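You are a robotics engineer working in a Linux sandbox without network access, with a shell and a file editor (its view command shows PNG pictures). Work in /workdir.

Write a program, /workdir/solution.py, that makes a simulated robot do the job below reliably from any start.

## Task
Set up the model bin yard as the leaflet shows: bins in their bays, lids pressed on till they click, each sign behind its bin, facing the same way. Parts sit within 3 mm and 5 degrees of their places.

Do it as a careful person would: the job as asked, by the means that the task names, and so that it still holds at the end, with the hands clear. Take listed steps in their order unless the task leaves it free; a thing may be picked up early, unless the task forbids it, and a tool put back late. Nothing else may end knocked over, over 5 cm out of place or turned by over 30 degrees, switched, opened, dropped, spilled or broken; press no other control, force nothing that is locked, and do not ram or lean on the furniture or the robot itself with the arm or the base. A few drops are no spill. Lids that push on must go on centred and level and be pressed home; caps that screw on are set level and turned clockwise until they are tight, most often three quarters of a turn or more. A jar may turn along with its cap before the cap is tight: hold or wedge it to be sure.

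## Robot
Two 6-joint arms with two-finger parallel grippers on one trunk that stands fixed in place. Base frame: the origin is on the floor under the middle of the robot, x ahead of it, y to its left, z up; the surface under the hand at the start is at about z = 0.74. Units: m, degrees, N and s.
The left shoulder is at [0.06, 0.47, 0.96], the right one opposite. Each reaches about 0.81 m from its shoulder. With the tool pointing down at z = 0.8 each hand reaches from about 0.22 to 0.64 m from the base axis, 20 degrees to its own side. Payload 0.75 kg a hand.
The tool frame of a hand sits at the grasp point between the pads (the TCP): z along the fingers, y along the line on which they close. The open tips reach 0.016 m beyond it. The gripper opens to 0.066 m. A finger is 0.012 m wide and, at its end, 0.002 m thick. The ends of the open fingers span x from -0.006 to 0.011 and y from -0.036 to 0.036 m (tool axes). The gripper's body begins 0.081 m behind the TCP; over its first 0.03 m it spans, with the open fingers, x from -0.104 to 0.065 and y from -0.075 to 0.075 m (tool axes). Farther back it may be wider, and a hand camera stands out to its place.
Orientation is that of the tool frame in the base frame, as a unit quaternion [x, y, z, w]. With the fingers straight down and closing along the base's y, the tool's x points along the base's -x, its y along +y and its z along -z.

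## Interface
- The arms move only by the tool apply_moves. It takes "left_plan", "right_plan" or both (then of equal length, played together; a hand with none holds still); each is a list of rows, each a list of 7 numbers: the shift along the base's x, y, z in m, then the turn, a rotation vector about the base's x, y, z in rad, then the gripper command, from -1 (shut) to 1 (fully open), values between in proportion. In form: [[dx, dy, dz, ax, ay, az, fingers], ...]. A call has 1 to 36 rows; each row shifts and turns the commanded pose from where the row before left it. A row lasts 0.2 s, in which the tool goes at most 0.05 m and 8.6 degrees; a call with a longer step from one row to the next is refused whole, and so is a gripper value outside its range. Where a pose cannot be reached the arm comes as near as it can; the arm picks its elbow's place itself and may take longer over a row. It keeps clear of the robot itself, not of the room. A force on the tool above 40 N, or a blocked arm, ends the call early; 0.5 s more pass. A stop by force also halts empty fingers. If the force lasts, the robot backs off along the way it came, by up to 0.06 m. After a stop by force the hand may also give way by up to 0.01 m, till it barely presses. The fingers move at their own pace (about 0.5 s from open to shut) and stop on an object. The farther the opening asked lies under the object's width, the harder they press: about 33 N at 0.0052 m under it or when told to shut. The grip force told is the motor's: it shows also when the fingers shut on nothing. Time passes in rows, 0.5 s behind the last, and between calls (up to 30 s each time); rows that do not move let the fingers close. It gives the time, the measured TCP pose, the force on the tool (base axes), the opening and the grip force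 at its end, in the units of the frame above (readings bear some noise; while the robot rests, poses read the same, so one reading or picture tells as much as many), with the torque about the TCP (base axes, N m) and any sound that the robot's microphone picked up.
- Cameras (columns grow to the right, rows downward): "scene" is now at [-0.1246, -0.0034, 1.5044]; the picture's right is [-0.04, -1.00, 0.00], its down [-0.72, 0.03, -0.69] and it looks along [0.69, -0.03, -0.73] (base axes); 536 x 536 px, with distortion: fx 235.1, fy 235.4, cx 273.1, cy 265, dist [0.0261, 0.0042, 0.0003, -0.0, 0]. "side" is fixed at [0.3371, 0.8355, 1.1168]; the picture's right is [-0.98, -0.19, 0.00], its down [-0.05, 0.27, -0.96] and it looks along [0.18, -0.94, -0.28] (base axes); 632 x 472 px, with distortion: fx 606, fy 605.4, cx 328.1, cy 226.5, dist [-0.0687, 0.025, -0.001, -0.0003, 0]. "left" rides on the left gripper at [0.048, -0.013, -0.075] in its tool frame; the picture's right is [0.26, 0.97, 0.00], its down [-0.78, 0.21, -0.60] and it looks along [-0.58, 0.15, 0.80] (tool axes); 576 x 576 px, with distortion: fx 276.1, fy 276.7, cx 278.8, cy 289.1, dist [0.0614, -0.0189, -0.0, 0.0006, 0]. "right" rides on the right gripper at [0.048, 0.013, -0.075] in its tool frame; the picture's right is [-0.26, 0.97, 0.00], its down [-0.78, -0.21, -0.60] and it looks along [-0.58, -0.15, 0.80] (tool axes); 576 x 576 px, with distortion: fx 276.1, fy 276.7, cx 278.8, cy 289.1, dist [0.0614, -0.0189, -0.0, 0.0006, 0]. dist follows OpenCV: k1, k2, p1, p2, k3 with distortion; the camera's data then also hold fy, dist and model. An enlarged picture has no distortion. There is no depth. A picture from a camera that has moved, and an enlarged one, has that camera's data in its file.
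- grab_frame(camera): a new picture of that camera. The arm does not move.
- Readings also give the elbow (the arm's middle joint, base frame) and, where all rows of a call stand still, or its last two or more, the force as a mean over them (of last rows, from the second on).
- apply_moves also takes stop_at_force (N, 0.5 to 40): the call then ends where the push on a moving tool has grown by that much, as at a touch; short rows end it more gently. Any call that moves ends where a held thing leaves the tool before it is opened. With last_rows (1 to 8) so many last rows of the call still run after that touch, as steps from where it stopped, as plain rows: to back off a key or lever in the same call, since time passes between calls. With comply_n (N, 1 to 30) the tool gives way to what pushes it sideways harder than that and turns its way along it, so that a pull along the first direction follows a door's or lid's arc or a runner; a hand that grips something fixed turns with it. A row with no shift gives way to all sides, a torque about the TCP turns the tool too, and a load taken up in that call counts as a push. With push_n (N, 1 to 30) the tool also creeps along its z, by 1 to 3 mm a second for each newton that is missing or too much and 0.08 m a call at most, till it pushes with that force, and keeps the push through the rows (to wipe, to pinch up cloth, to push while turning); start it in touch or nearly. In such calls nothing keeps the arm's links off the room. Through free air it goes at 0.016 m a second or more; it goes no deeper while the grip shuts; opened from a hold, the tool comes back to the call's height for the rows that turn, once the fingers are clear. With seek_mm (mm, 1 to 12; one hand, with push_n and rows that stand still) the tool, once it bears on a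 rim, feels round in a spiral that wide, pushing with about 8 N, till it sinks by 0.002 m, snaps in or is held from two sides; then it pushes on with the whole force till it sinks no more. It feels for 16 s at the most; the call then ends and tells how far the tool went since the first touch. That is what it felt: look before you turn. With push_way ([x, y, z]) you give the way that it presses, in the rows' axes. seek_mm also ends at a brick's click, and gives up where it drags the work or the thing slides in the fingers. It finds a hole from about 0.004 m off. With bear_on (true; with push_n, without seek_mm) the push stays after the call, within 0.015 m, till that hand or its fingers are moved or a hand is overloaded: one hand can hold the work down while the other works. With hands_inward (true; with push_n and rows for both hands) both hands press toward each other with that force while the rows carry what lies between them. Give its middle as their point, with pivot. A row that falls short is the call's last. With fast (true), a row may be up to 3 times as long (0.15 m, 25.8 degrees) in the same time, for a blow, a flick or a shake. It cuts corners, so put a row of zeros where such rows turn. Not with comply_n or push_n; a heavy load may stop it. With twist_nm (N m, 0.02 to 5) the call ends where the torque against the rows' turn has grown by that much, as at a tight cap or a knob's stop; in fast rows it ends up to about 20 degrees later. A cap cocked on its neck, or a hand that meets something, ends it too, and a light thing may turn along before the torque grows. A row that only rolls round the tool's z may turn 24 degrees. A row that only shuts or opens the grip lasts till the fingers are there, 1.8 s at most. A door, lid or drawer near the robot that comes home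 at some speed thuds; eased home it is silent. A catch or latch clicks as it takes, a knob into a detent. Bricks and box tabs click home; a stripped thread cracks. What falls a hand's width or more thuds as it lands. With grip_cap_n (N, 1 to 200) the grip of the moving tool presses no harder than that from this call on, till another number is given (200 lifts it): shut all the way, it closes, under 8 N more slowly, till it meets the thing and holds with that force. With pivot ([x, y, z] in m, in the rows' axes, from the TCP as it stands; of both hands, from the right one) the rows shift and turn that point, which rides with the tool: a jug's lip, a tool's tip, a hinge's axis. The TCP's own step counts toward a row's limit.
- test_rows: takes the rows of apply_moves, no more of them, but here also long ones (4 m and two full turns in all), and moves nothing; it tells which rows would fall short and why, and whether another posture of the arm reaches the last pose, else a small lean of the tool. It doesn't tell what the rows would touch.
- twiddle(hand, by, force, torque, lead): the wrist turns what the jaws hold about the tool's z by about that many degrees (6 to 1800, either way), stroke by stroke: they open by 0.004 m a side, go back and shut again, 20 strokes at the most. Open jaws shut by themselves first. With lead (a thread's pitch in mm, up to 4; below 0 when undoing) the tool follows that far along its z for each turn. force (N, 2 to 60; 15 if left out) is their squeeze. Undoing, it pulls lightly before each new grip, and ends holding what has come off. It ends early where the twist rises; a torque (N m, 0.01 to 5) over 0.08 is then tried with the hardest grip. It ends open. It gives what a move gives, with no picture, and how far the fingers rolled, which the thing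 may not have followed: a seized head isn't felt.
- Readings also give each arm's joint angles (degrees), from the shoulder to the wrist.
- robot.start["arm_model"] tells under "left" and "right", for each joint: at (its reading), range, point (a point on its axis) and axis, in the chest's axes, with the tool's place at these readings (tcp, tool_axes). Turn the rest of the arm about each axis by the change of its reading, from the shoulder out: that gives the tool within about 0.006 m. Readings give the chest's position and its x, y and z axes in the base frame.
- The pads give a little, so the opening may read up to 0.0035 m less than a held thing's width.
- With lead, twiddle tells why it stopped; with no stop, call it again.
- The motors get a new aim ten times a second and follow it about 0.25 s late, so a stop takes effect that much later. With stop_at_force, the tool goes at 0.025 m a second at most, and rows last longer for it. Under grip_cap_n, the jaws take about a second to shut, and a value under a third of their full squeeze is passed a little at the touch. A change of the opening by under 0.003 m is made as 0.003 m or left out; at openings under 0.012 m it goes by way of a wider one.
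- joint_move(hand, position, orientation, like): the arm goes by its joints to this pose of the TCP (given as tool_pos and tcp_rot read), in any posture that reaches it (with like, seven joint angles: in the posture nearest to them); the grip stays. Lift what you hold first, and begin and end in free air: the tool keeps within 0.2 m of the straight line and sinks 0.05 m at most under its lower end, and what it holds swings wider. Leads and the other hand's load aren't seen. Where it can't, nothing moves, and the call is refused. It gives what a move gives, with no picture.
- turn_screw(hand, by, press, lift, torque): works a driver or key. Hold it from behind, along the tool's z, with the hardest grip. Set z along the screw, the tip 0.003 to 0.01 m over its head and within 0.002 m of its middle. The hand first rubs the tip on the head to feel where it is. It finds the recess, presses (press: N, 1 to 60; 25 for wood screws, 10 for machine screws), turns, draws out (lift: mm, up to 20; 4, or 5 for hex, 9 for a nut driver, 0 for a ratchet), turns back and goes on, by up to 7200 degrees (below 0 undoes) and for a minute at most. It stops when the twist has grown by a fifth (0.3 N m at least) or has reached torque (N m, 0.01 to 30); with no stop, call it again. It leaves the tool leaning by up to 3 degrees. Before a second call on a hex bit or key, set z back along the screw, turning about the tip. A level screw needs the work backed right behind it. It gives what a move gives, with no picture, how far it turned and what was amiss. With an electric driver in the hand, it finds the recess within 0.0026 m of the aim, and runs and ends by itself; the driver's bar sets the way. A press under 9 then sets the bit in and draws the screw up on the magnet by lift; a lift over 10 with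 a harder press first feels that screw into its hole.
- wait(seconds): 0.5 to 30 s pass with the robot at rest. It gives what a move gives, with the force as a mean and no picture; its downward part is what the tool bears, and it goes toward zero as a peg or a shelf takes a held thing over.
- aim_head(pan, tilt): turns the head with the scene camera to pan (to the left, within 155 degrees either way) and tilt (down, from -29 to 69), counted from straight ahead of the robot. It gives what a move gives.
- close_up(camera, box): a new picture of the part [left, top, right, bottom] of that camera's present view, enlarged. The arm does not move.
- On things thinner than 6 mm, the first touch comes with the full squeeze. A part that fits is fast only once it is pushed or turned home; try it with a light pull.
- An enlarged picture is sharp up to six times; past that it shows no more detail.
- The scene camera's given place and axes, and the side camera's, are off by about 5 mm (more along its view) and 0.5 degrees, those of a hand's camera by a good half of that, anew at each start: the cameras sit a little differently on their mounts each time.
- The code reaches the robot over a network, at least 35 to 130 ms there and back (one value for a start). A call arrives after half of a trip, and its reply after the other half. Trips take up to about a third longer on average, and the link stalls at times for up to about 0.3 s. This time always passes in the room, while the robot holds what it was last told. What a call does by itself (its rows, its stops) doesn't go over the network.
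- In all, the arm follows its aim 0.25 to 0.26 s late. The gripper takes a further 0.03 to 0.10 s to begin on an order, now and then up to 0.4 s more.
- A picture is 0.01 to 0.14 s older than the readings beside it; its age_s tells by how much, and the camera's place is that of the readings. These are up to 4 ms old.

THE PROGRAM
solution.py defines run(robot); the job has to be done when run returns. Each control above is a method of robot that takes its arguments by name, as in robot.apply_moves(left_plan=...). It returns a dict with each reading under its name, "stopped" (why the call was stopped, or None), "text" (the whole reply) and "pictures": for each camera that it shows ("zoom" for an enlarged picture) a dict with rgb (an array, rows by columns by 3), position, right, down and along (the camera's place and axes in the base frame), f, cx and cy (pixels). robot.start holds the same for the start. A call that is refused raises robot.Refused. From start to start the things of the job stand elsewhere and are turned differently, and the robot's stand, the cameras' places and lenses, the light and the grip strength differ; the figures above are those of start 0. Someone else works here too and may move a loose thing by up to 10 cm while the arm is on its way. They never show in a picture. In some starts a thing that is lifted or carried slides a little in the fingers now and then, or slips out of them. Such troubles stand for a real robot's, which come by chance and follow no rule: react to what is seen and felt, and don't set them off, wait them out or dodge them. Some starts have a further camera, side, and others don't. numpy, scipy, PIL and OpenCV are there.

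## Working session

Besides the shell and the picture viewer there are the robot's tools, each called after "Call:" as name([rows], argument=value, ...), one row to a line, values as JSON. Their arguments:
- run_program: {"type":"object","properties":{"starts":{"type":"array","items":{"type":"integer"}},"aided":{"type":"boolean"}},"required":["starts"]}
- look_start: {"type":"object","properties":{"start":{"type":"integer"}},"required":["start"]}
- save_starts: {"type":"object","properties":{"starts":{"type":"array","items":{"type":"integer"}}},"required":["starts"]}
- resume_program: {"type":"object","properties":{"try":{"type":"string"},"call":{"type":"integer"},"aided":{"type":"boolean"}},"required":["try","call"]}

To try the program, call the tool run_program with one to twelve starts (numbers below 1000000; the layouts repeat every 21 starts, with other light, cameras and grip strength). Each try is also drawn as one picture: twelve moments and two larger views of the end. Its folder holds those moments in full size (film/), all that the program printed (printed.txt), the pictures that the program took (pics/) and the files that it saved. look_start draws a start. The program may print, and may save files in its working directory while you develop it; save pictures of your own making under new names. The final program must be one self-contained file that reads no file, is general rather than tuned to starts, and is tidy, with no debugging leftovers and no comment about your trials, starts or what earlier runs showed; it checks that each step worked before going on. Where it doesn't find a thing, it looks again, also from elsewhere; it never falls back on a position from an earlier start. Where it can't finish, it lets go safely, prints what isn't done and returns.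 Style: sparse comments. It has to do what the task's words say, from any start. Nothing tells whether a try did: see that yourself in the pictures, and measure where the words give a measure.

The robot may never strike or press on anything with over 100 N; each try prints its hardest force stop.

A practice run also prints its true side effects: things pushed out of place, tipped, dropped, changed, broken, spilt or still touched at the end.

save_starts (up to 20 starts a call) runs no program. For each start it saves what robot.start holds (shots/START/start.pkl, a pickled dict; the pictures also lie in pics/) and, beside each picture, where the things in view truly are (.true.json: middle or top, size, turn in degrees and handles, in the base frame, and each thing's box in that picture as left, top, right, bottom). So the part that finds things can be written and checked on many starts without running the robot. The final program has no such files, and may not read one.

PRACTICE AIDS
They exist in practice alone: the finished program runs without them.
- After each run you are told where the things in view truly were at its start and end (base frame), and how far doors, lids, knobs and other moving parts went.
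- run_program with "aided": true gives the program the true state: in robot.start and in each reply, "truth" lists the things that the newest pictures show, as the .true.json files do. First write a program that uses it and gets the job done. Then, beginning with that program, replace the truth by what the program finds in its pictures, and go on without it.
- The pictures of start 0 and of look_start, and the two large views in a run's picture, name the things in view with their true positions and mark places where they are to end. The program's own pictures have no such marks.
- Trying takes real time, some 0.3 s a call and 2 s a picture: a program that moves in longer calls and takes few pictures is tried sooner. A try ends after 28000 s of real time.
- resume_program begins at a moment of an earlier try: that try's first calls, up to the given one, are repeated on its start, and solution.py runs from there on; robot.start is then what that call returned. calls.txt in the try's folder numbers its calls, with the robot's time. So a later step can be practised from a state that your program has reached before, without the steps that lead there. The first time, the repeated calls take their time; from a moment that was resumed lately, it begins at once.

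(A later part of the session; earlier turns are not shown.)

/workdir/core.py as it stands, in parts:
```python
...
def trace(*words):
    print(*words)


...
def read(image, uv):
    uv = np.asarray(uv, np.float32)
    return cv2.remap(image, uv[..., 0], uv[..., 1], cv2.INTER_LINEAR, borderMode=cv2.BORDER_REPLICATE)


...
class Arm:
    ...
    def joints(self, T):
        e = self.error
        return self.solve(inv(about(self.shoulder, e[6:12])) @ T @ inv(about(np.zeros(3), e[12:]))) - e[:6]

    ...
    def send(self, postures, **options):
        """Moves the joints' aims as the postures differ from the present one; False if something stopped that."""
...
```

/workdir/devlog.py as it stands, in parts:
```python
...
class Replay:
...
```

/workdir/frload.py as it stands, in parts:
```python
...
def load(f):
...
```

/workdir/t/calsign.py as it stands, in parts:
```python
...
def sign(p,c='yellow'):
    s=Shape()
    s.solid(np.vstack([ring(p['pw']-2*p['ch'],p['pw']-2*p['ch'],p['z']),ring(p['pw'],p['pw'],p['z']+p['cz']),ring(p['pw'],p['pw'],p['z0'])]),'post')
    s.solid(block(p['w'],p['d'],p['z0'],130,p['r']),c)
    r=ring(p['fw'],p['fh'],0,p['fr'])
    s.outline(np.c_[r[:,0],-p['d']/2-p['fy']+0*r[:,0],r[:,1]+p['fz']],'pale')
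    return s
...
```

View /tmp/m.png

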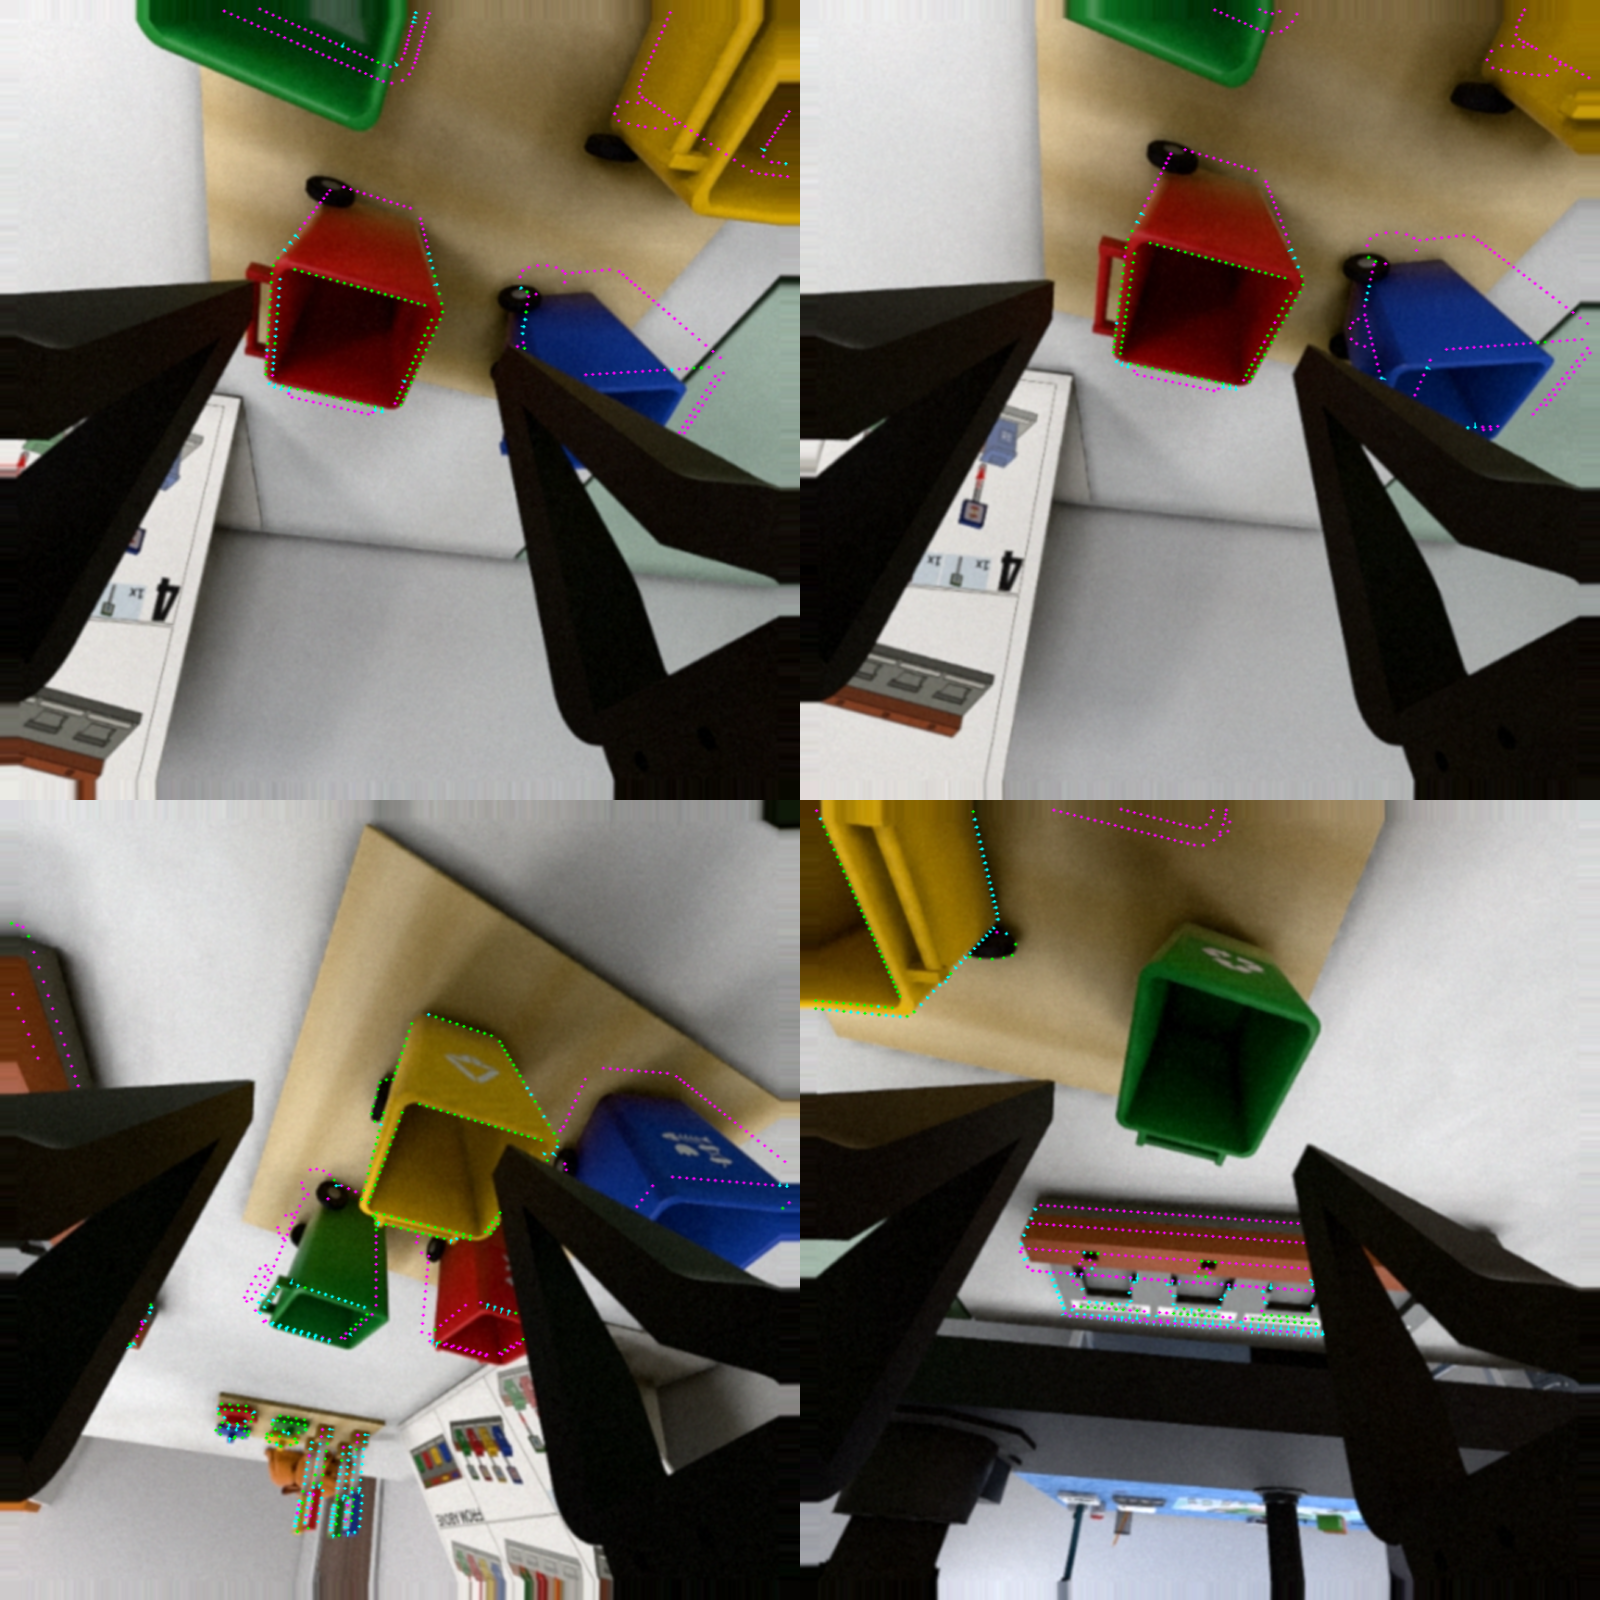

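```bash
cd /workdir && for r in 11 12; do echo == $r; grep -E 'pressed|sought|!|seen|TROUBLE' runs/018_start$r/trace.txt | cut -c1-150; done; cat t/result.py; python3 - <<'E'
import re
for r in (11,12):
    L=open(f'/workdir/runs/018_start{r}/trace.txt').read().split('\n')
    for kind in('bin','lid','sign'):
        v=[tuple(map(float,m.groups())) for l in L if (m:=re.search(r'    \w+ '+kind+r' ([\d.]+) (\d+) ([\d.]+)',l))]
        print(r,kind,len(v),'share min',sorted(x[0] for x in v)[:4],'count',sorted(x[1] for x in v)[:3],'like',sorted(x[2] for x in v)[:4])
E
```

```text
== 11
[65 94s] seen [0.6 0.8 0.9 0.2 0.2 0.3]
[77 109s] TROUBLE the fingers missed the blue bin
[106 140s] seen [ 1.2  0.1 -0.5 -0.1 -0.1  0.3]
[126 163s] seen [-0.7  0.7  0.4 -0.3  2.   0.1]
[154 192s] seen [ 0.6 -0.7  0.4 -0.1 -0.3 -0. ]
[217 280s]    ! ['heard: snap']
[217 280s] pressed 16 snap [ 1.5  1.   1.   0.6  0.  -0. ] [-0.8 -2.8 19.2]
[239 303s]    ! ['heard: snap']
[239 303s] pressed 16 snap [ 1.6 -0.1  0.5  0.  -0.4  0.3] [-3.3 -3.3 18.7]
[264 339s]    ! ['the right tool went since the first touch: [-0.0008, -0.0004, 0.0001]']
[264 339s] sought [ 1.5 -0.8  5.4  0.1 -0.4 -2.7] [-0.1 -4.2  6.7]
[288 369s] pressed 16  [ 1.   0.4  1.7  0.2 -0.4  0.1] [-3.5 -1.9 16.9]
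[289 371s]    ! ['heard: snap']
[289 371s] pressed 22 snap [ 2.5  0.   0.8  0.4 -0.8 -0. ] [-7.  -5.1 26.9]
[313 401s]    ! ['heard: snap']
[313 401s] pressed 16 snap [ 0.9  1.3  0.4  0.4 -0.5  0.5] [-3.7 -4.  17.8]
[337 426s] seen [-0.2  0.5  0.4  0.2 -0.1  0.6]
[363 456s]    ! ['the right tool went since the first touch: [-0.0031, -0.0049, -0.0206]', 'stopped in row 6 (right hand): it sank and bears again, or
[363 456s] sought [ 4.7  0.1 -0.5  1.8 -0.9  0.5] [-0.6  0.8  4.1]
[364 456s] seen [0.5 0.6 0.7 2.  1.2 0.7]
[385 492s]    ! ['the right tool went since the first touch: [0.0016, -0.0012, -0.0019]']
[385 492s] sought [ 8.2  1.9 17.7  0.9 -0.8 -1. ] [4.6 5.3 9.8]
[386 492s] seen [ 2.2  0.5 20.7  0.1  1.5 -0.6]
[395 498s] seen [-0.3 -0.2  0.8 -0.1 -0.1  0.1]
[420 520s] seen [ 2.1  0.1  0.3 -0.4 -1.   0.2]
== 12
[86 137s] seen [ 0.4  0.5 -0.3  0.1 -0.1  0. ]
[107 165s] seen [ 0.1 -0.7 -0.4 -0.3 -0.1 -0.1]
[130 190s] seen [-0.  -0.3  4.5 -0.2  8.4  0.6]
[137 195s] seen [-0.1  1.   3.8  0.4  2.7 -1.3]
[148 202s] seen [-0.6  0.5  0.8 -0.2  2.4  0.3]
[169 242s]    ! ['the left tool went since the first touch: [0.0007, 0.0019, -0.0001]']
[169 242s] sought [ 3.2 -2.1  8.2 -0.9 -0.4 -1.2] [-5.1  4.4 10.6]
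[170 242s] seen [ 2.8 -2.2  8.2 -1.1  0.2 -1.3]
[178 264s]    ! ['the left tool went since the first touch: [0.0023, -0.0018, -0.0019]']
[178 264s] sought [ 9.5 -2.2  3.4 -0.1 -1.4 -0.1] [ 6.1  4.3 10.1]
[179 264s] seen [-1.7 -0.5  5.5  0.3  9.3  0.4]
[187 270s] seen [-0.9  1.   1.   0.   3.9  0.2]
[245 349s]    ! ['heard: snap']
[245 349s] pressed 16 snap [ 1.3  2.1 -0.2  0.5 -0.4 -0. ] [-1.  -2.  18.1]
[266 373s]    ! ['heard: snap']
[266 373s] pressed 16 snap [ 2.7  2.6  0.8  1.3 -0.7  0. ] [ 1.1  0.3 17.7]
[288 404s] pressed 16  [ 2.7  1.8  1.5  0.4 -0.6 -0.1] [-0.5 -2.3 18.9]
[289 406s]    ! ['heard: snap']
[289 406s] pressed 22 snap [ 3.1  1.2  0.7  0.5 -0.7 -0. ] [-5.3 -4.2 28.4]
[312 438s]    ! ['heard: snap']
[312 438s] pressed 16 snap [ 0.9  1.4  0.1  0.4 -0.6  0.4] [-3.7 -2.5 18.4]
[336 462s] seen [ 0.4  0.2  0.3 -0.3 -0.2  0.3]
[360 486s] seen [-0.3 -0.2  0.5  0.   0.   0.1]
[385 511s] seen [-1.  -0.4  0.2  0.1  0.6  0. ]
[412 536s] seen [ 1.5 -0.2  0.5 -0.  -1.1  0.5]
import devlog,sys,numpy as np,glob,re
from core import *
for d in sorted(sum((glob.glob(f'/workdir/runs/{r}*') for r in sys.argv[1:]),[])):
    tr=open(d+'/trace.txt').read()
    print(d.split('/')[-1],'placed',len(re.findall(r'PLACED.*True',tr)),'sought',tr.count('sought'),'pressed',re.findall(r'pressed (\d+) (\w*)',tr),re.findall(r'.*(?:TROUBLE|CRASH|cpu).*',tr))
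11 bin 30 share min [0.51, 0.53, 0.54, 0.55] count [104.0, 104.0, 109.0] like [0.57, 0.6, 0.6, 0.6]
11 lid 31 share min [0.66, 0.66, 0.71, 0.74] count [112.0, 116.0, 118.0] like [0.79, 0.88, 0.88, 0.95]
11 sign 33 share min [0.75, 0.76, 0.77, 0.77] count [107.0, 111.0, 113.0] like [0.65, 0.69, 0.72, 0.78]
12 bin 41 share min [0.56, 0.59, 0.59, 0.63] count [120.0, 125.0, 128.0] like [0.63, 0.63, 0.64, 0.65]
12 lid 24 share min [0.7, 0.71, 0.72, 0.72] count [98.0, 107.0, 109.0] like [0.89, 0.9, 0.94, 0.94]
12 sign 31 share min [0.78, 0.8, 0.8, 0.82] count [97.0, 103.0, 107.0] like [0.73, 0.74, 0.76, 0.76]
```

```bash
cd /workdir && awk '/^\[(11[5-9]|1[2-8][0-9]) /' runs/018_start12/trace.txt | grep -vE 'base left|-> err.*\[.*\[' | cut -c1-130
```

```text
[115 174s]    blue bin 0.79 129 0.79 [-0.2  0.  -0.2  0.3  0.2  0. ]
[115 174s]     -> err[-7.7  6.  -0.3] yaw 1.0 tilt 0.4/0
[120 180s] grip blue bin 0.0462 [-0.2 -0.7  0.9 -0.3 -0.4 -0.1]
[122 182s]    blue bin 0.64 156 0.77 [ 2.2  0.1  1.3 -0.6 -0.9  0.2]
[122 182s]     -> err[-6.6  6.   0.1] yaw 0.2 tilt 0.3/1
[124 186s]    blue bin 0.68 165 0.79 [-0.2  0.   0.1  0.2  0.2  0.2]
[124 186s]     -> err[-6.6  2.4 -0.3] yaw 0.4 tilt 2.1/2
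[127 188s]    blue bin 0.65 158 0.78 [-0.1 -0.   0.   0.   0.2 -0. ]
[127 188s]     -> err[-6.7  2.1 -0.6] yaw 0.5 tilt 0.5/1
[127 188s] above [  2.1   0.4 -12.5   0.1  -0.5   0.2]
[128 190s] down 6 [ 1.1 -0.   7.6 -0.   0.1 -0.4] [-0.5  0.5  9.8]
[129 190s] down 0 [ 8.7 -0.7  4.1 -0.7 -1.1 -0.1] [ 4.1 -0.2 12.6]
[130 190s]    blue bin 0.67 141 0.87 [-0.5 -0.1  0.4  0.4  9.6  0.6]
[130 190s]     -> err[-5.5  2.4 -0.6] yaw 1.4 tilt 8.4/9
[130 190s] seen [-0.  -0.3  4.5 -0.2  8.4  0.6]
[132 192s]    blue bin 0.68 160 0.84 [-0.5  0.   0.7 -1.   0.3 -0.8]
[132 192s]     -> err[-6.1  2.2  0.5] yaw 0.6 tilt 9.2/10
[134 193s]    blue bin 0.78 172 0.93 [ 0.   0.1 -0.3  1.1  0.4  0.7]
[134 193s]     -> err[-6.1  2.3 -0. ] yaw 1.2 tilt 1.0/1
[134 193s] above [  0.4  -1.4 -13.8  -0.9  -0.3  -0.7]
[135 194s] down 6 [ 0.7  1.2  5.6  0.2 -0.2 -0.5] [ 0.2 -0.6  2.8]
[136 195s] down 0 [ 3.9  0.5  3.3  0.3 -0.8 -1. ] [-0.7  2.4 12.7]
[137 195s]    blue bin 0.79 163 0.93 [-0.8  0.1  0.5  0.2  3.6 -0.1]
[137 195s]     -> err[-7.3  2.  -0.4] yaw 0.4 tilt 2.8/3
[137 195s] seen [-0.1  1.   3.8  0.4  2.7 -1.3]
[139 196s]    blue bin 0.87 203 0.93 [ 0.2  0.1  0.3  0.  -0.4  0.3]
[139 196s]     -> err[-6.5  2.   0.4] yaw 1.4 tilt 2.5/3
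[142 199s]    blue bin 0.76 178 0.93 [-0.1 -0.   0.1 -0.  -0.1  0.1]
[142 199s]     -> err[-6.5  2.4  0.7] yaw 1.3 tilt 0.6/1
[142 199s] above [  2.1  -1.5 -12.7  -0.5  -0.    0.4]
[145 200s]    blue bin 0.82 191 0.93 [ 0.   0.  -0.   0.   0.  -0.1]
[145 200s]     -> err[-7.5  2.   0.2] yaw 1.6 tilt 0.1/1
[145 200s] above [  1.1   0.3 -13.2   0.   -0.1   0. ]
[146 202s] down 6 [0.3 0.2 5.5 0.1 0.1 0.3] [ 0.7 -1.7  2.8]
[147 202s] down 0 [ 2.3  0.3  1.1 -0.1 -0.3  0.7] [ 1.4 -0.5  8.2]
[148 202s]    blue bin 0.8 164 0.91 [-0.4 -0.1 -0.1 -0.1  2.9 -0.3]
[148 202s]     -> err[-7.6  1.8 -0.3] yaw 0.9 tilt 2.4/3
[148 202s] seen [-0.6  0.5  0.8 -0.2  2.4  0.3]
[151 205s]    blue bin 0.87 137 0.91 [-2.2 -0.1 -1.1  0.3 -2.5 -0.4]
[151 205s]     -> err[-8.2  1.7 -0.3] yaw 0.6 tilt 0.1/0
[151 205s] PLACED blue bin True [0. 0. 0. 0. 0. 0.]
[151 205s] TAKE red bin 23 [ 0.     0.259 -0.966] 0.047
[154 210s]    red bin 0.67 139 0.83 [-14.8  10.8   0.3   0.1   0.    0.2]
[154 210s]     -> err[-6.1  4.5 -0.3] yaw 0.6 tilt 0.3/0
[154 210s] TAKE red bin 23 [ 0.     0.174 -0.985] 0.047
[156 211s]    red bin 0.73 120 0.82 [ 0.1  0.5  0.1  0.2 -0.   0.2]
[156 211s]     -> err[-6.   5.  -0.2] yaw 0.8 tilt 0.5/0
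[159 216s] grip red bin 0.0464 [ 0.1 -0.6  0.1 -0.1  0.4  0.1]
[161 217s]    red bin 0.59 142 0.79 [ 0.4 -0.3  0.3 -0.7  0.   0.1]
[161 217s]     -> err[-7.1  4.9 -0.3] yaw 0.7 tilt 1.3/1
[163 221s]    red bin 0.69 168 0.84 [-0.2 -0.1  0.1 -0.2 -0.   0.1]
[163 221s]     -> err[-6.3  2.1 -0. ] yaw 1.0 tilt 3.5/4
[166 223s]    red bin 0.66 162 0.82 [ 0.   0.1  0.   0.1 -0.1  0.1]
[166 223s]     -> err[-5.4  2.2 -0.5] yaw 0.8 tilt 0.1/0
[166 223s] above [  0.1  -0.8 -12.5  -0.   -0.1  -0. ]
[167 224s] down 6 [ 1.4 -2.4  8.5 -0.5 -0.2  0.2] [-1.4  3.5  6.7]
[168 225s] down 0 [ 2.9 -4.1  8.2 -0.8 -0.5 -0.3] [-1.9  1.9 18.7]
[169 242s]    ! ['the left tool went since the first touch: [0.0007, 0.0019, -0.0001]']
[169 242s] sought [ 3.2 -2.1  8.2 -0.9 -0.4 -1.2] [-5.1  4.4 10.6]
[170 242s]    red bin 0.72 164 0.83 [-0.1 -0.   0.1 -0.1  0.5 -0. ]
[170 242s]     -> err[-5.8  1.8 -0.9] yaw 0.4 tilt 1.1/1
[170 242s] seen [ 2.8 -2.2  8.2 -1.1  0.2 -1.3]
[172 243s]    red bin 0.74 179 0.83 [ 0.1  0.1 -0.   0.3 -0.1  0.2]
[172 243s]     -> err[-5.3  2.  -0.1] yaw 1.3 tilt 0.9/1
[175 245s]    red bin 0.67 163 0.82 [-0.1 -0.1  0.  -0.2  0.1 -0.2]
[175 245s]     -> err[-5.7  2.   0.3] yaw 0.7 tilt 0.2/0
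[175 245s] above [  1.4  -0.4 -13.2  -0.1  -0.1   0. ]
[176 246s] down 6 [-1.   0.5  8.6 -0.   0.  -0.1] [-0.8 -1.6  7.9]
[177 247s] down 0 [ 6.  -0.2  5.2 -0.6 -0.6 -0.1] [ 1.4  0.  10.6]
[178 264s]    ! ['the left tool went since the first touch: [0.0023, -0.0018, -0.0019]']
[178 264s] sought [ 9.5 -2.2  3.4 -0.1 -1.4 -0.1] [ 6.1  4.3 10.1]
[179 264s]    red bin 0.79 181 0.9 [-1.8  0.2  1.7  0.5 10.7  0.6]
[179 264s]     -> err[-5.5  1.1  0.2] yaw 1.1 tilt 9.3/10
[179 264s] seen [-1.7 -0.5  5.5  0.3  9.3  0.4]
[181 265s]    red bin 0.56 125 0.83 [ 0.9 -0.1 -0.8 -0.2 -5.8 -0.6]
[181 265s]     -> err[-6.2  2.  -0.1] yaw 0.5 tilt 4.8/5
[184 268s]    red bin 0.71 159 0.91 [ 0.1 -0.  -0.1  0.1 -0.2 -0. ]
[184 268s]     -> err[-6.2  1.6  0.1] yaw 0.3 tilt 0.7/0
[184 268s] above [  1.2  -0.4 -11.9  -0.4   0.6   0.4]
[185 269s] down 6 [-0.5 -1.1  8.7 -0.1 -0.5 -0.6] [-1.7  0.3  7.8]
[186 270s] down 0 [ 3.5  0.7  0.4 -0.3 -0.   0.2] [-1.8  4.1  6.9]
[187 270s]    red bin 0.71 141 0.92 [-0.7  0.1  0.5  0.3  3.9  0. ]
[187 270s]     -> err[-6.1  2.3 -0.5] yaw 1.0 tilt 3.8/4
[187 270s] seen [-0.9  1.   1.   0.   3.9  0.2]
```

```bash
cd /workdir && ./py t/rep.py 018_start12 used 125 130 166 170
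```

```text
done
```

View /tmp/m.png

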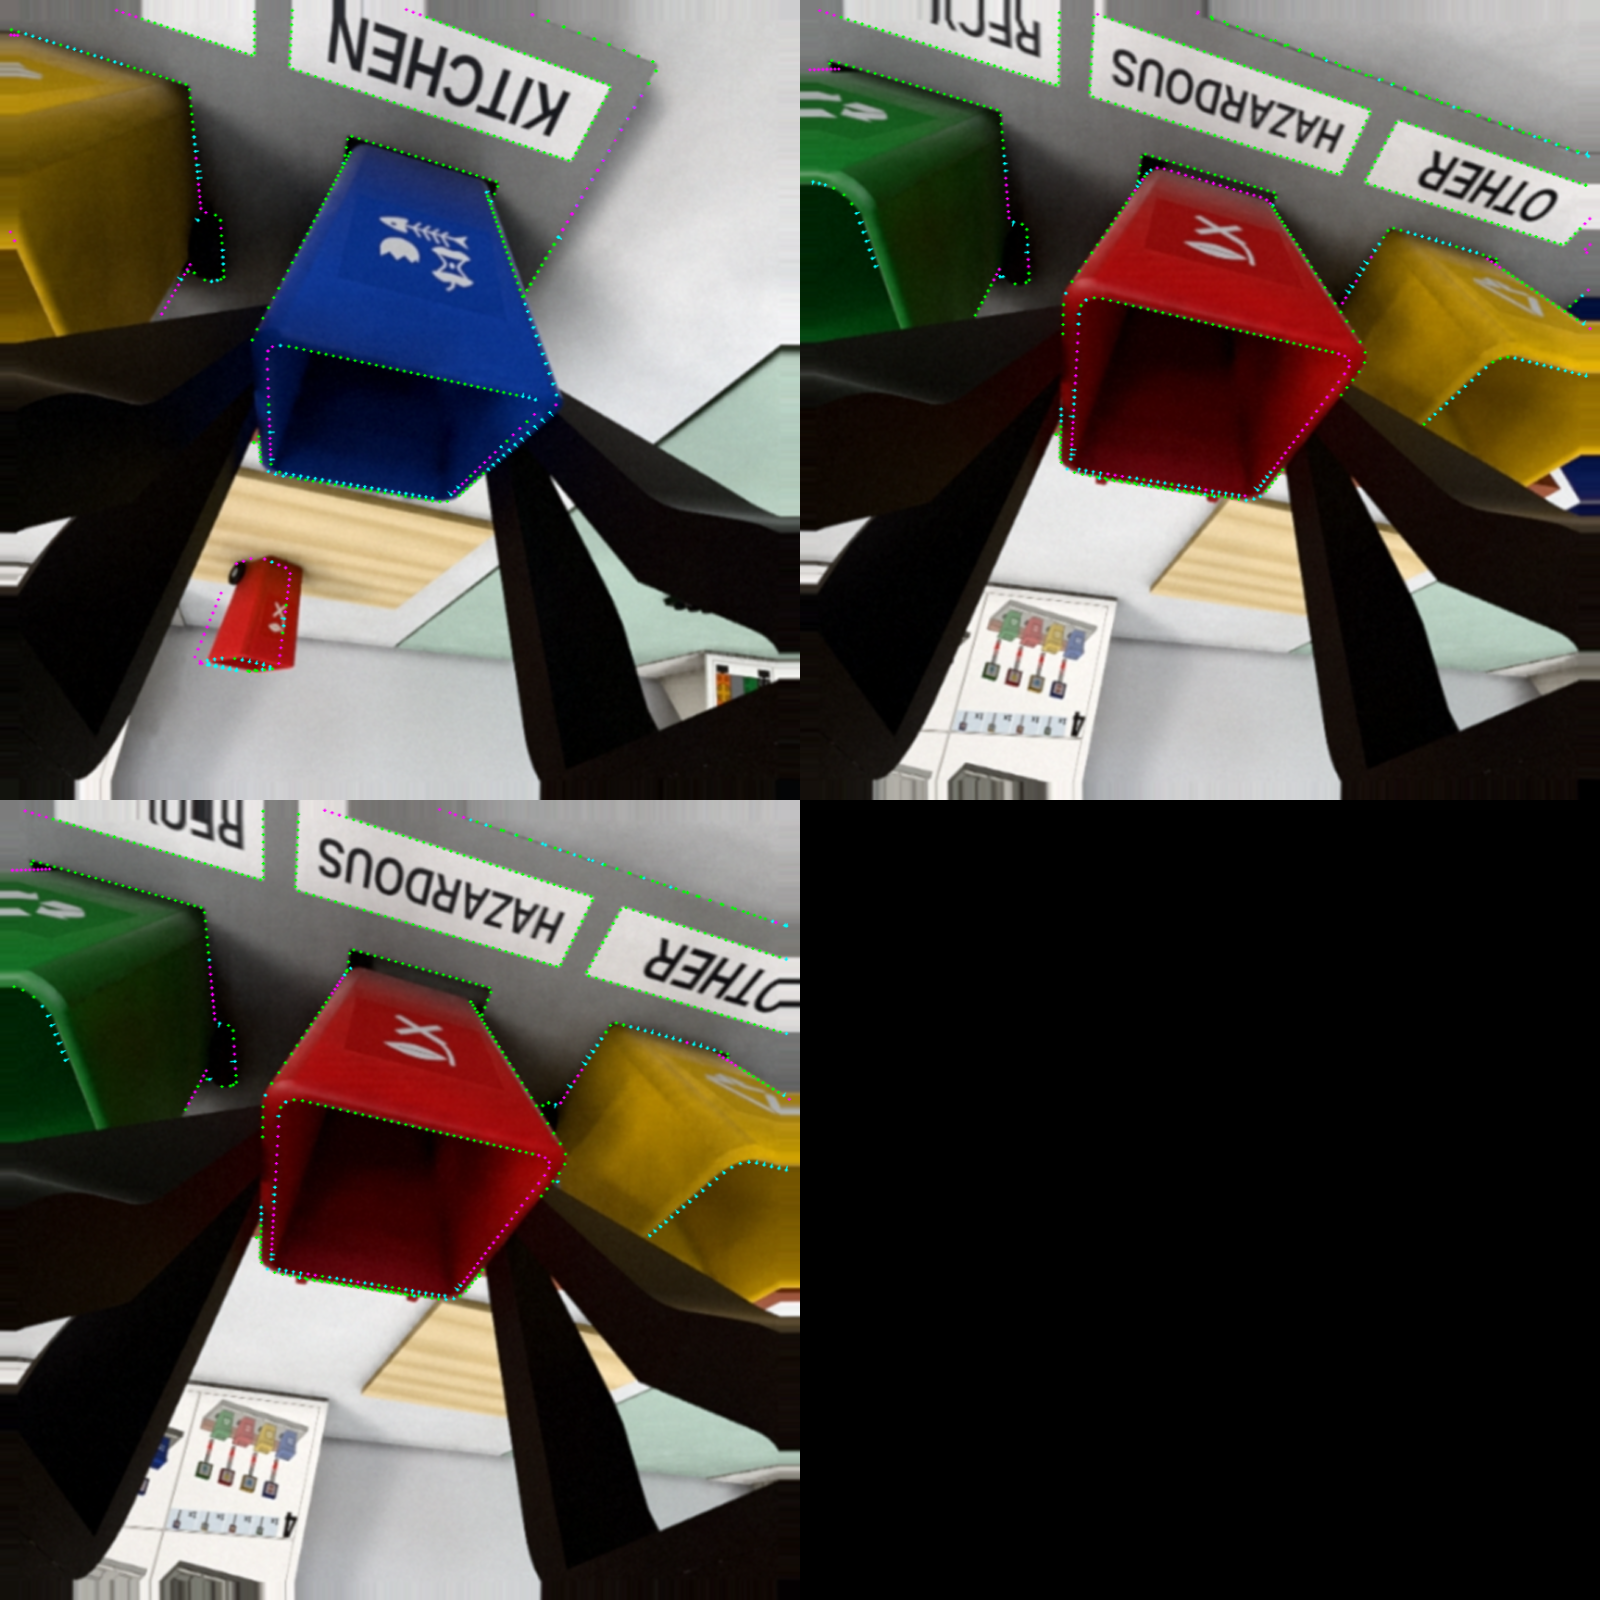

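```bash
cd /workdir && cat > t/nudges.py <<'E'
import sys,devlog,numpy as np,pickle
np.set_printoptions(precision=2,suppress=True,linewidth=200)
for run in sys.argv[1:]:
    rp=devlog.Replay(run); ns={'__name__':'core'}; exec(compile(open(rp.dir+'/core_used.py').read(),'core_used.py','exec'),ns)
    ns['trace']=lambda *a:None
    rec=[]; A=ns['Arm']; send=A.send; look=ns['Sight'].look
    def send2(s,postures,**o):
        q0=s.q.copy(); sl=s.slack.copy(); who=sys._getframe(1).f_code.co_name; up=sys._getframe(2).f_code.co_name
        goal=sys._getframe(1).f_locals.get('goal')
        try: return send(s,postures,**o)
        finally: rec.append(dict(i=rp.i,side=s.side,who=who,up=up,q0=q0,P=np.array(postures),q1=s.q.copy(),slack=sl,force=s.force.copy(),held=s.held and s.held.name,
            want=None if goal is None else s.joints(goal), err=None if goal is None else ns['gap'](goal,s.tool),o=o))
    A.send=send2
    try: ns['run'](rp)
    except devlog.End as e: print(e)
    pickle.dump(rec,open(f'/tmp/nudge_{run}.pkl','wb'))
E
./py t/nudges.py 018_start11 & sleep 1; PYTHONPATH=/workdir python3 t/nudges.py 018_start12; wait; python3 - <<'E'
import pickle,numpy as np
np.set_printoptions(precision=2,suppress=True,linewidth=200)
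D=np.pi/180
for run in('018_start11','018_start12'):
    rec=pickle.load(open(f'/tmp/nudge_{run}.pkl','rb'))
    for side in('left','right'):
        R=[r for r in rec if r['who']=='nudge' and r['side']==side and r['up']!='lower']
        E=np.array([r['err'][:3]*1e3 for r in R]); print(run,side,len(R),'tip rms',np.sqrt((E**2).mean(0)))
        for j in range(6):
            w=np.array([(r['want']-r['q0'])[j] for r in R])/D; a=np.array([(r['q1']-r['q0'])[j] for r in R])/D; s=np.array([r['slack'][j] for r in R])/D
            big=np.abs(w)>.2; rev=big&(w*s<0); same=big&(w*s>0); small=~big
            f=lambda m:f'{m.sum():3d} {((a-w)*np.sign(w))[m].mean():5.2f}±{((a-w)*np.sign(w))[m].std():.2f}' if m.any() else ' '*14
            print('  j',j,'reversal',f(rev),' same',f(same),' small',f(small))
E
```

```text
the fingers missed the blue bin
018_start11 left 39 tip rms [1.31 1.33 2.62]
  j 0 reversal   7  0.08±0.18  same  11 -0.08±0.18  small  21 -0.02±0.10
  j 1 reversal  15 -0.33±0.51  same  17 -0.04±0.21  small   7  0.04±0.20
  j 2 reversal  10 -0.08±0.83  same  17 -0.05±0.43  small  12 -0.08±0.24
  j 3 reversal  13  0.05±0.15  same  11  0.07±0.26  small  15  0.09±0.18
  j 4 reversal   9  0.25±0.33  same  24 -0.05±0.51  small   6 -0.00±0.18
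  j 5 reversal   9 -0.07±0.24  same  17  0.21±0.35  small  13  0.05±0.19
018_start11 right 62 tip rms [1.97 1.65 4.72]
  j 0 reversal  15  0.16±0.21  same  16 -0.13±0.18  small  31 -0.06±0.17
  j 1 reversal  19 -0.51±0.49  same  23 -0.28±0.51  small  20  0.02±0.16
  j 2 reversal  16 -0.32±0.32  same  34 -0.08±0.47  small  12  0.01±0.23
  j 3 reversal  14  0.24±0.37  same  24 -0.04±0.29  small  24  0.03±0.16
  j 4 reversal  12  0.09±0.35  same  38 -0.04±0.36  small  12 -0.00±0.22
  j 5 reversal   9  0.29±0.50  same  31 -0.02±0.39  small  22  0.11±0.19Traceback (most recent call last):
  File "/workdir/t/nudges.py", line 1, in <module>
    import sys,devlog,numpy as np,pickle
  File "/workdir/devlog.py", line 1, in <module>
    import pickle, glob, sys, cv2, numpy as np, time
ModuleNotFoundError: No module named 'cv2'
Traceback (most recent call last):
  File "<stdin>", line 5, in <module>
FileNotFoundError: [Errno 2] No such file or directory: '/tmp/nudge_018_start12.pkl'
```

```bash
cd /workdir && cat py; ./py t/nudges.py 018_start12; cat > /tmp/n.py <<'E'
import pickle,numpy as np
np.set_printoptions(precision=2,suppress=True,linewidth=200,floatmode='fixed',sign=' ')
D=np.pi/180
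rec=pickle.load(open(f'/tmp/nudge_018_start12.pkl','rb'))
for r in rec:
    if 76<=r['i']<=128 or 160<=r['i']<=168:
        if len(r['P'])==1 and np.allclose(r['P'][0],r['q0']) : print(r['i'],'still',((r['q1']-r['q0'])/D)[[0,1,2,4]]); continue
        k=[0,1,2,4]
        print(r['i'],r['who'][:3],len(r['P']),'sl',(r['slack']/D)[k],'cmd',((r['P'][-1]-r['q0'])/D)[k],'act',((r['q1']-r['q0'])/D)[k],*(('want',((r['want']-r['q0'])/D)[k],(r['err'][:3]*1e3).round(1)) if r['want'] is not None else ()))
E
./py /tmp/n.py
```

```text
#!/bin/sh
cd /workdir; python3 build.py; OMP_NUM_THREADS=1 OPENBLAS_NUM_THREADS=1 PYTHONPATH=/workdir:$PYTHONPATH exec python3 "$@"
76 still [ 0.07  0.18 -0.37  0.07]
77 fol 4 sl [ 0.09  0.56 -0.00 -0.31] cmd [-0.06 -4.31 -1.87  5.05] act [-0.03 -2.35 -1.80  4.90]
79 fol 15 sl [-0.01 -0.67 -0.49  0.32] cmd [-37.72  -0.67   3.66   4.33] act [-38.07  -2.53   2.39   6.26]
81 nud 1 sl [-0.08  0.71  0.23 -0.05] cmd [ 0.63  2.01  1.31 -3.83] act [ 0.52  2.03  1.31 -3.54] want [ 0.39  1.98  1.17 -3.64] [ 0.90  1.90 -1.10]
82 nud 1 sl [ 0.03  0.69  0.23 -0.32] cmd [-0.28 -0.63 -0.63 -0.05] act [ 0.02  0.02  0.08 -0.40] want [-0.13 -0.05 -0.14 -0.10] [-0.20  0.60 -1.80]
84 nud 1 sl [-0.20  0.07 -0.47  0.04] cmd [-0.08  1.33  0.88 -1.09] act [-0.03  0.65  0.25 -0.99] want [-0.11  0.67  0.15 -0.81] [ 0.70  0.20 -0.20]
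85 nud 1 sl [-0.24  0.76  0.16 -0.06] cmd [-0.03  0.59  0.29 -0.79] act [-0.07  0.71  0.06 -0.54] want [-0.08  0.61  0.13 -0.61] [ 0.40  0.30 -0.50]
87 still [-0.01  0.04  0.16 -0.12]
88 nud 1 sl [-0.18  0.63  0.12 -0.03] cmd [-0.95 -6.43 -1.88  6.76] act [-1.12 -4.34 -2.13  7.01] want [-0.98 -5.06 -1.39  6.49] [-0.50 -1.60 -2.60]
90 still [ 0.10 -0.21 -0.09  0.06]
91 fol 25 sl [-0.03 -0.61  0.45 -0.32] cmd [58.85  3.81 -4.31  4.10] act [59.02  4.68 -9.15 10.96]
93 fol 2 sl [ 0.01  0.57  0.61 -0.43] cmd [  0.55  -7.61  11.78 -10.29] act [  0.16  -6.08  12.13 -10.76]
95 nud 1 sl [ 0.12 -1.06  0.57 -0.23] cmd [-0.47  2.77  0.53 -1.85] act [-0.16  0.58  1.61 -2.58] want [-0.21  0.97  0.73 -1.84] [-1.70  0.90 -0.80]
96 fol 3 sl [-0.20  0.82 -0.45  0.32] cmd [-0.73  3.78  1.15 -4.53] act [-0.89  3.71  0.63 -4.12]
97 still [ 0.05  0.06 -0.03  0.04]
98 fol 4 sl [-0.21  0.68  0.40 -0.28] cmd [ 0.22 -4.59 -2.22  5.04] act [ 0.00 -2.70 -1.55  4.84]
100 fol 25 sl [-0.09 -0.91 -0.04 -0.11] cmd [-45.47 -19.90  36.04 -19.55] act [-45.67 -20.78  31.94 -11.77]
102 nud 1 sl [-0.16  0.79  0.17  0.03] cmd [  0.49   1.62   4.42 -10.57] act [ 0.43  1.69  3.87 -9.91] want [  0.19   1.67   4.22 -10.30] [ 1.80  0.10  1.20]
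103 nud 1 sl [-0.10  0.72  0.45 -0.32] cmd [-0.29 -0.20  0.28 -0.31] act [ 0.02  0.10  0.44 -0.84] want [-0.24 -0.02  0.36 -0.39] [ 1.10  0.30 -1.00]
105 nud 1 sl [-0.15  0.47  0.16  0.37] cmd [-0.13  1.26  0.40 -1.62] act [ 0.01  1.21  0.34 -1.50] want [-0.13  0.98  0.21 -1.01] [ 1.10  0.60 -1.70]
106 nud 1 sl [-0.24  0.51  0.22  0.25] cmd [-0.08  0.87  0.17 -1.06] act [-0.17  0.67  0.19 -0.93] want [-0.14  0.64  0.08 -0.57] [ 0.30 -0.30 -0.40]
108 still [ 0.02  0.31 -0.12 -0.11]
109 nud 1 sl [-0.17  0.43  0.21  0.32] cmd [-1.06 -8.69 -1.77  8.62] act [-1.32 -6.95 -1.51  8.36] want [-1.07 -7.52 -1.19  8.70] [ 0.50 -2.60 -2.00]
111 still [ 0.06 -0.14 -0.15  0.18]
112 fol 15 sl [ 0.03 -0.62 -0.01  0.14] cmd [ 39.25  42.12 -69.14  20.06] act [ 39.50  41.17 -67.74  19.20]
114 fol 2 sl [ 0.23  0.80  0.21 -0.08] cmd [ 1.04  0.34 -4.92  8.15] act [ 0.87  0.60 -5.21  8.17]
116 nud 1 sl [ 0.24  0.87 -0.25  0.40] cmd [ 0.15  1.87 -0.68 -1.31] act [ 0.07  1.86 -1.15 -0.52] want [ 0.22  2.00 -0.56 -0.67] [ 2.10 -1.00  4.80]
117 fol 4 sl [ 0.24  0.82  0.22 -0.32] cmd [ 0.27  3.97 -0.91 -3.08] act [ 0.28  3.91 -0.50 -3.38]
118 nud 1 sl [ 0.16  0.74 -0.37 -0.24] cmd [ 0.07  0.14  0.83  0.68] act [ 0.23  0.09  0.62  0.04] want [ 0.07  0.14  0.17  0.22] [-1.10  1.10 -2.00]
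119 nud 1 sl [-0.00  0.79 -0.16  0.32] cmd [-0.30  0.03 -0.66  0.11] act [ 0.01  0.23 -0.42  0.44] want [-0.16  0.05 -0.45  0.18] [-1.20  1.40 -2.20]
120 still [-0.17  0.40 -1.03  0.63]
121 fol 4 sl [-0.07  0.19  0.45 -0.32] cmd [ 0.07 -2.91 -3.35  5.06] act [ 0.08 -0.71 -3.60  5.11]
123 fol 18 sl [ 0.06 -0.53 -0.84  0.49] cmd [-30.05 -51.47  91.45 -35.59] act [-30.64 -56.51  90.17 -31.67]
125 nud 1 sl [-0.14  0.72  0.21  0.00] cmd [ 1.19  6.42  1.21 -7.23] act [ 0.95  6.15  1.00 -6.83] want [ 0.89  6.40  1.05 -6.98] [-0.40 -0.70  1.30]
126 nud 1 sl [ 0.10  0.82  0.42 -0.32] cmd [-0.19  0.17  0.03 -0.09] act [-0.05  0.40  0.12 -0.35] want [-0.06  0.25  0.05 -0.16] [-1.00 -0.50 -1.20]
128 nud 1 sl [ 0.02  0.53  0.30 -0.05] cmd [-0.06  1.37  0.36 -1.79] act [ 0.20  1.00  0.04 -1.24] want [-0.03  1.16  0.29 -1.60] [ 1.20 -0.00  1.60]
160 fol 4 sl [ 0.02  0.61 -0.11 -0.25] cmd [-0.03 -3.45 -2.61  4.94] act [ 0.00 -0.73 -3.58  5.47]
162 fol 16 sl [-0.07 -0.77 -0.38  0.18] cmd [-39.69 -30.93  58.81 -21.14] act [-40.86 -33.32  56.22 -15.70]
164 nud 1 sl [-0.05  0.73  0.29 -0.13] cmd [ 1.60  2.88  2.48 -7.51] act [ 1.63  2.76  2.51 -7.41] want [ 1.39  2.87  2.40 -7.40] [ 1.00  1.30  0.30]
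165 nud 1 sl [-0.08  0.82  0.26 -0.23] cmd [-0.32  0.05 -0.57  0.05] act [-0.02  0.15  0.06 -0.15] want [-0.24  0.11 -0.11  0.01] [ 0.50  1.30 -1.10]
167 nud 1 sl [-0.22  0.69 -0.42  0.10] cmd [-0.05  0.85  0.88 -1.37] act [-0.03  0.61 -0.10 -1.04] want [-0.09  0.80  0.17 -1.03] [ 1.20 -1.80  2.50]
168 nud 1 sl [-0.24  0.82  0.45 -0.23] cmd [-0.02  0.82  0.39 -0.90] act [-0.02  0.06  0.03 -0.57] want [-0.06  0.90  0.47 -0.89] [ 2.30 -3.20  8.20]
```

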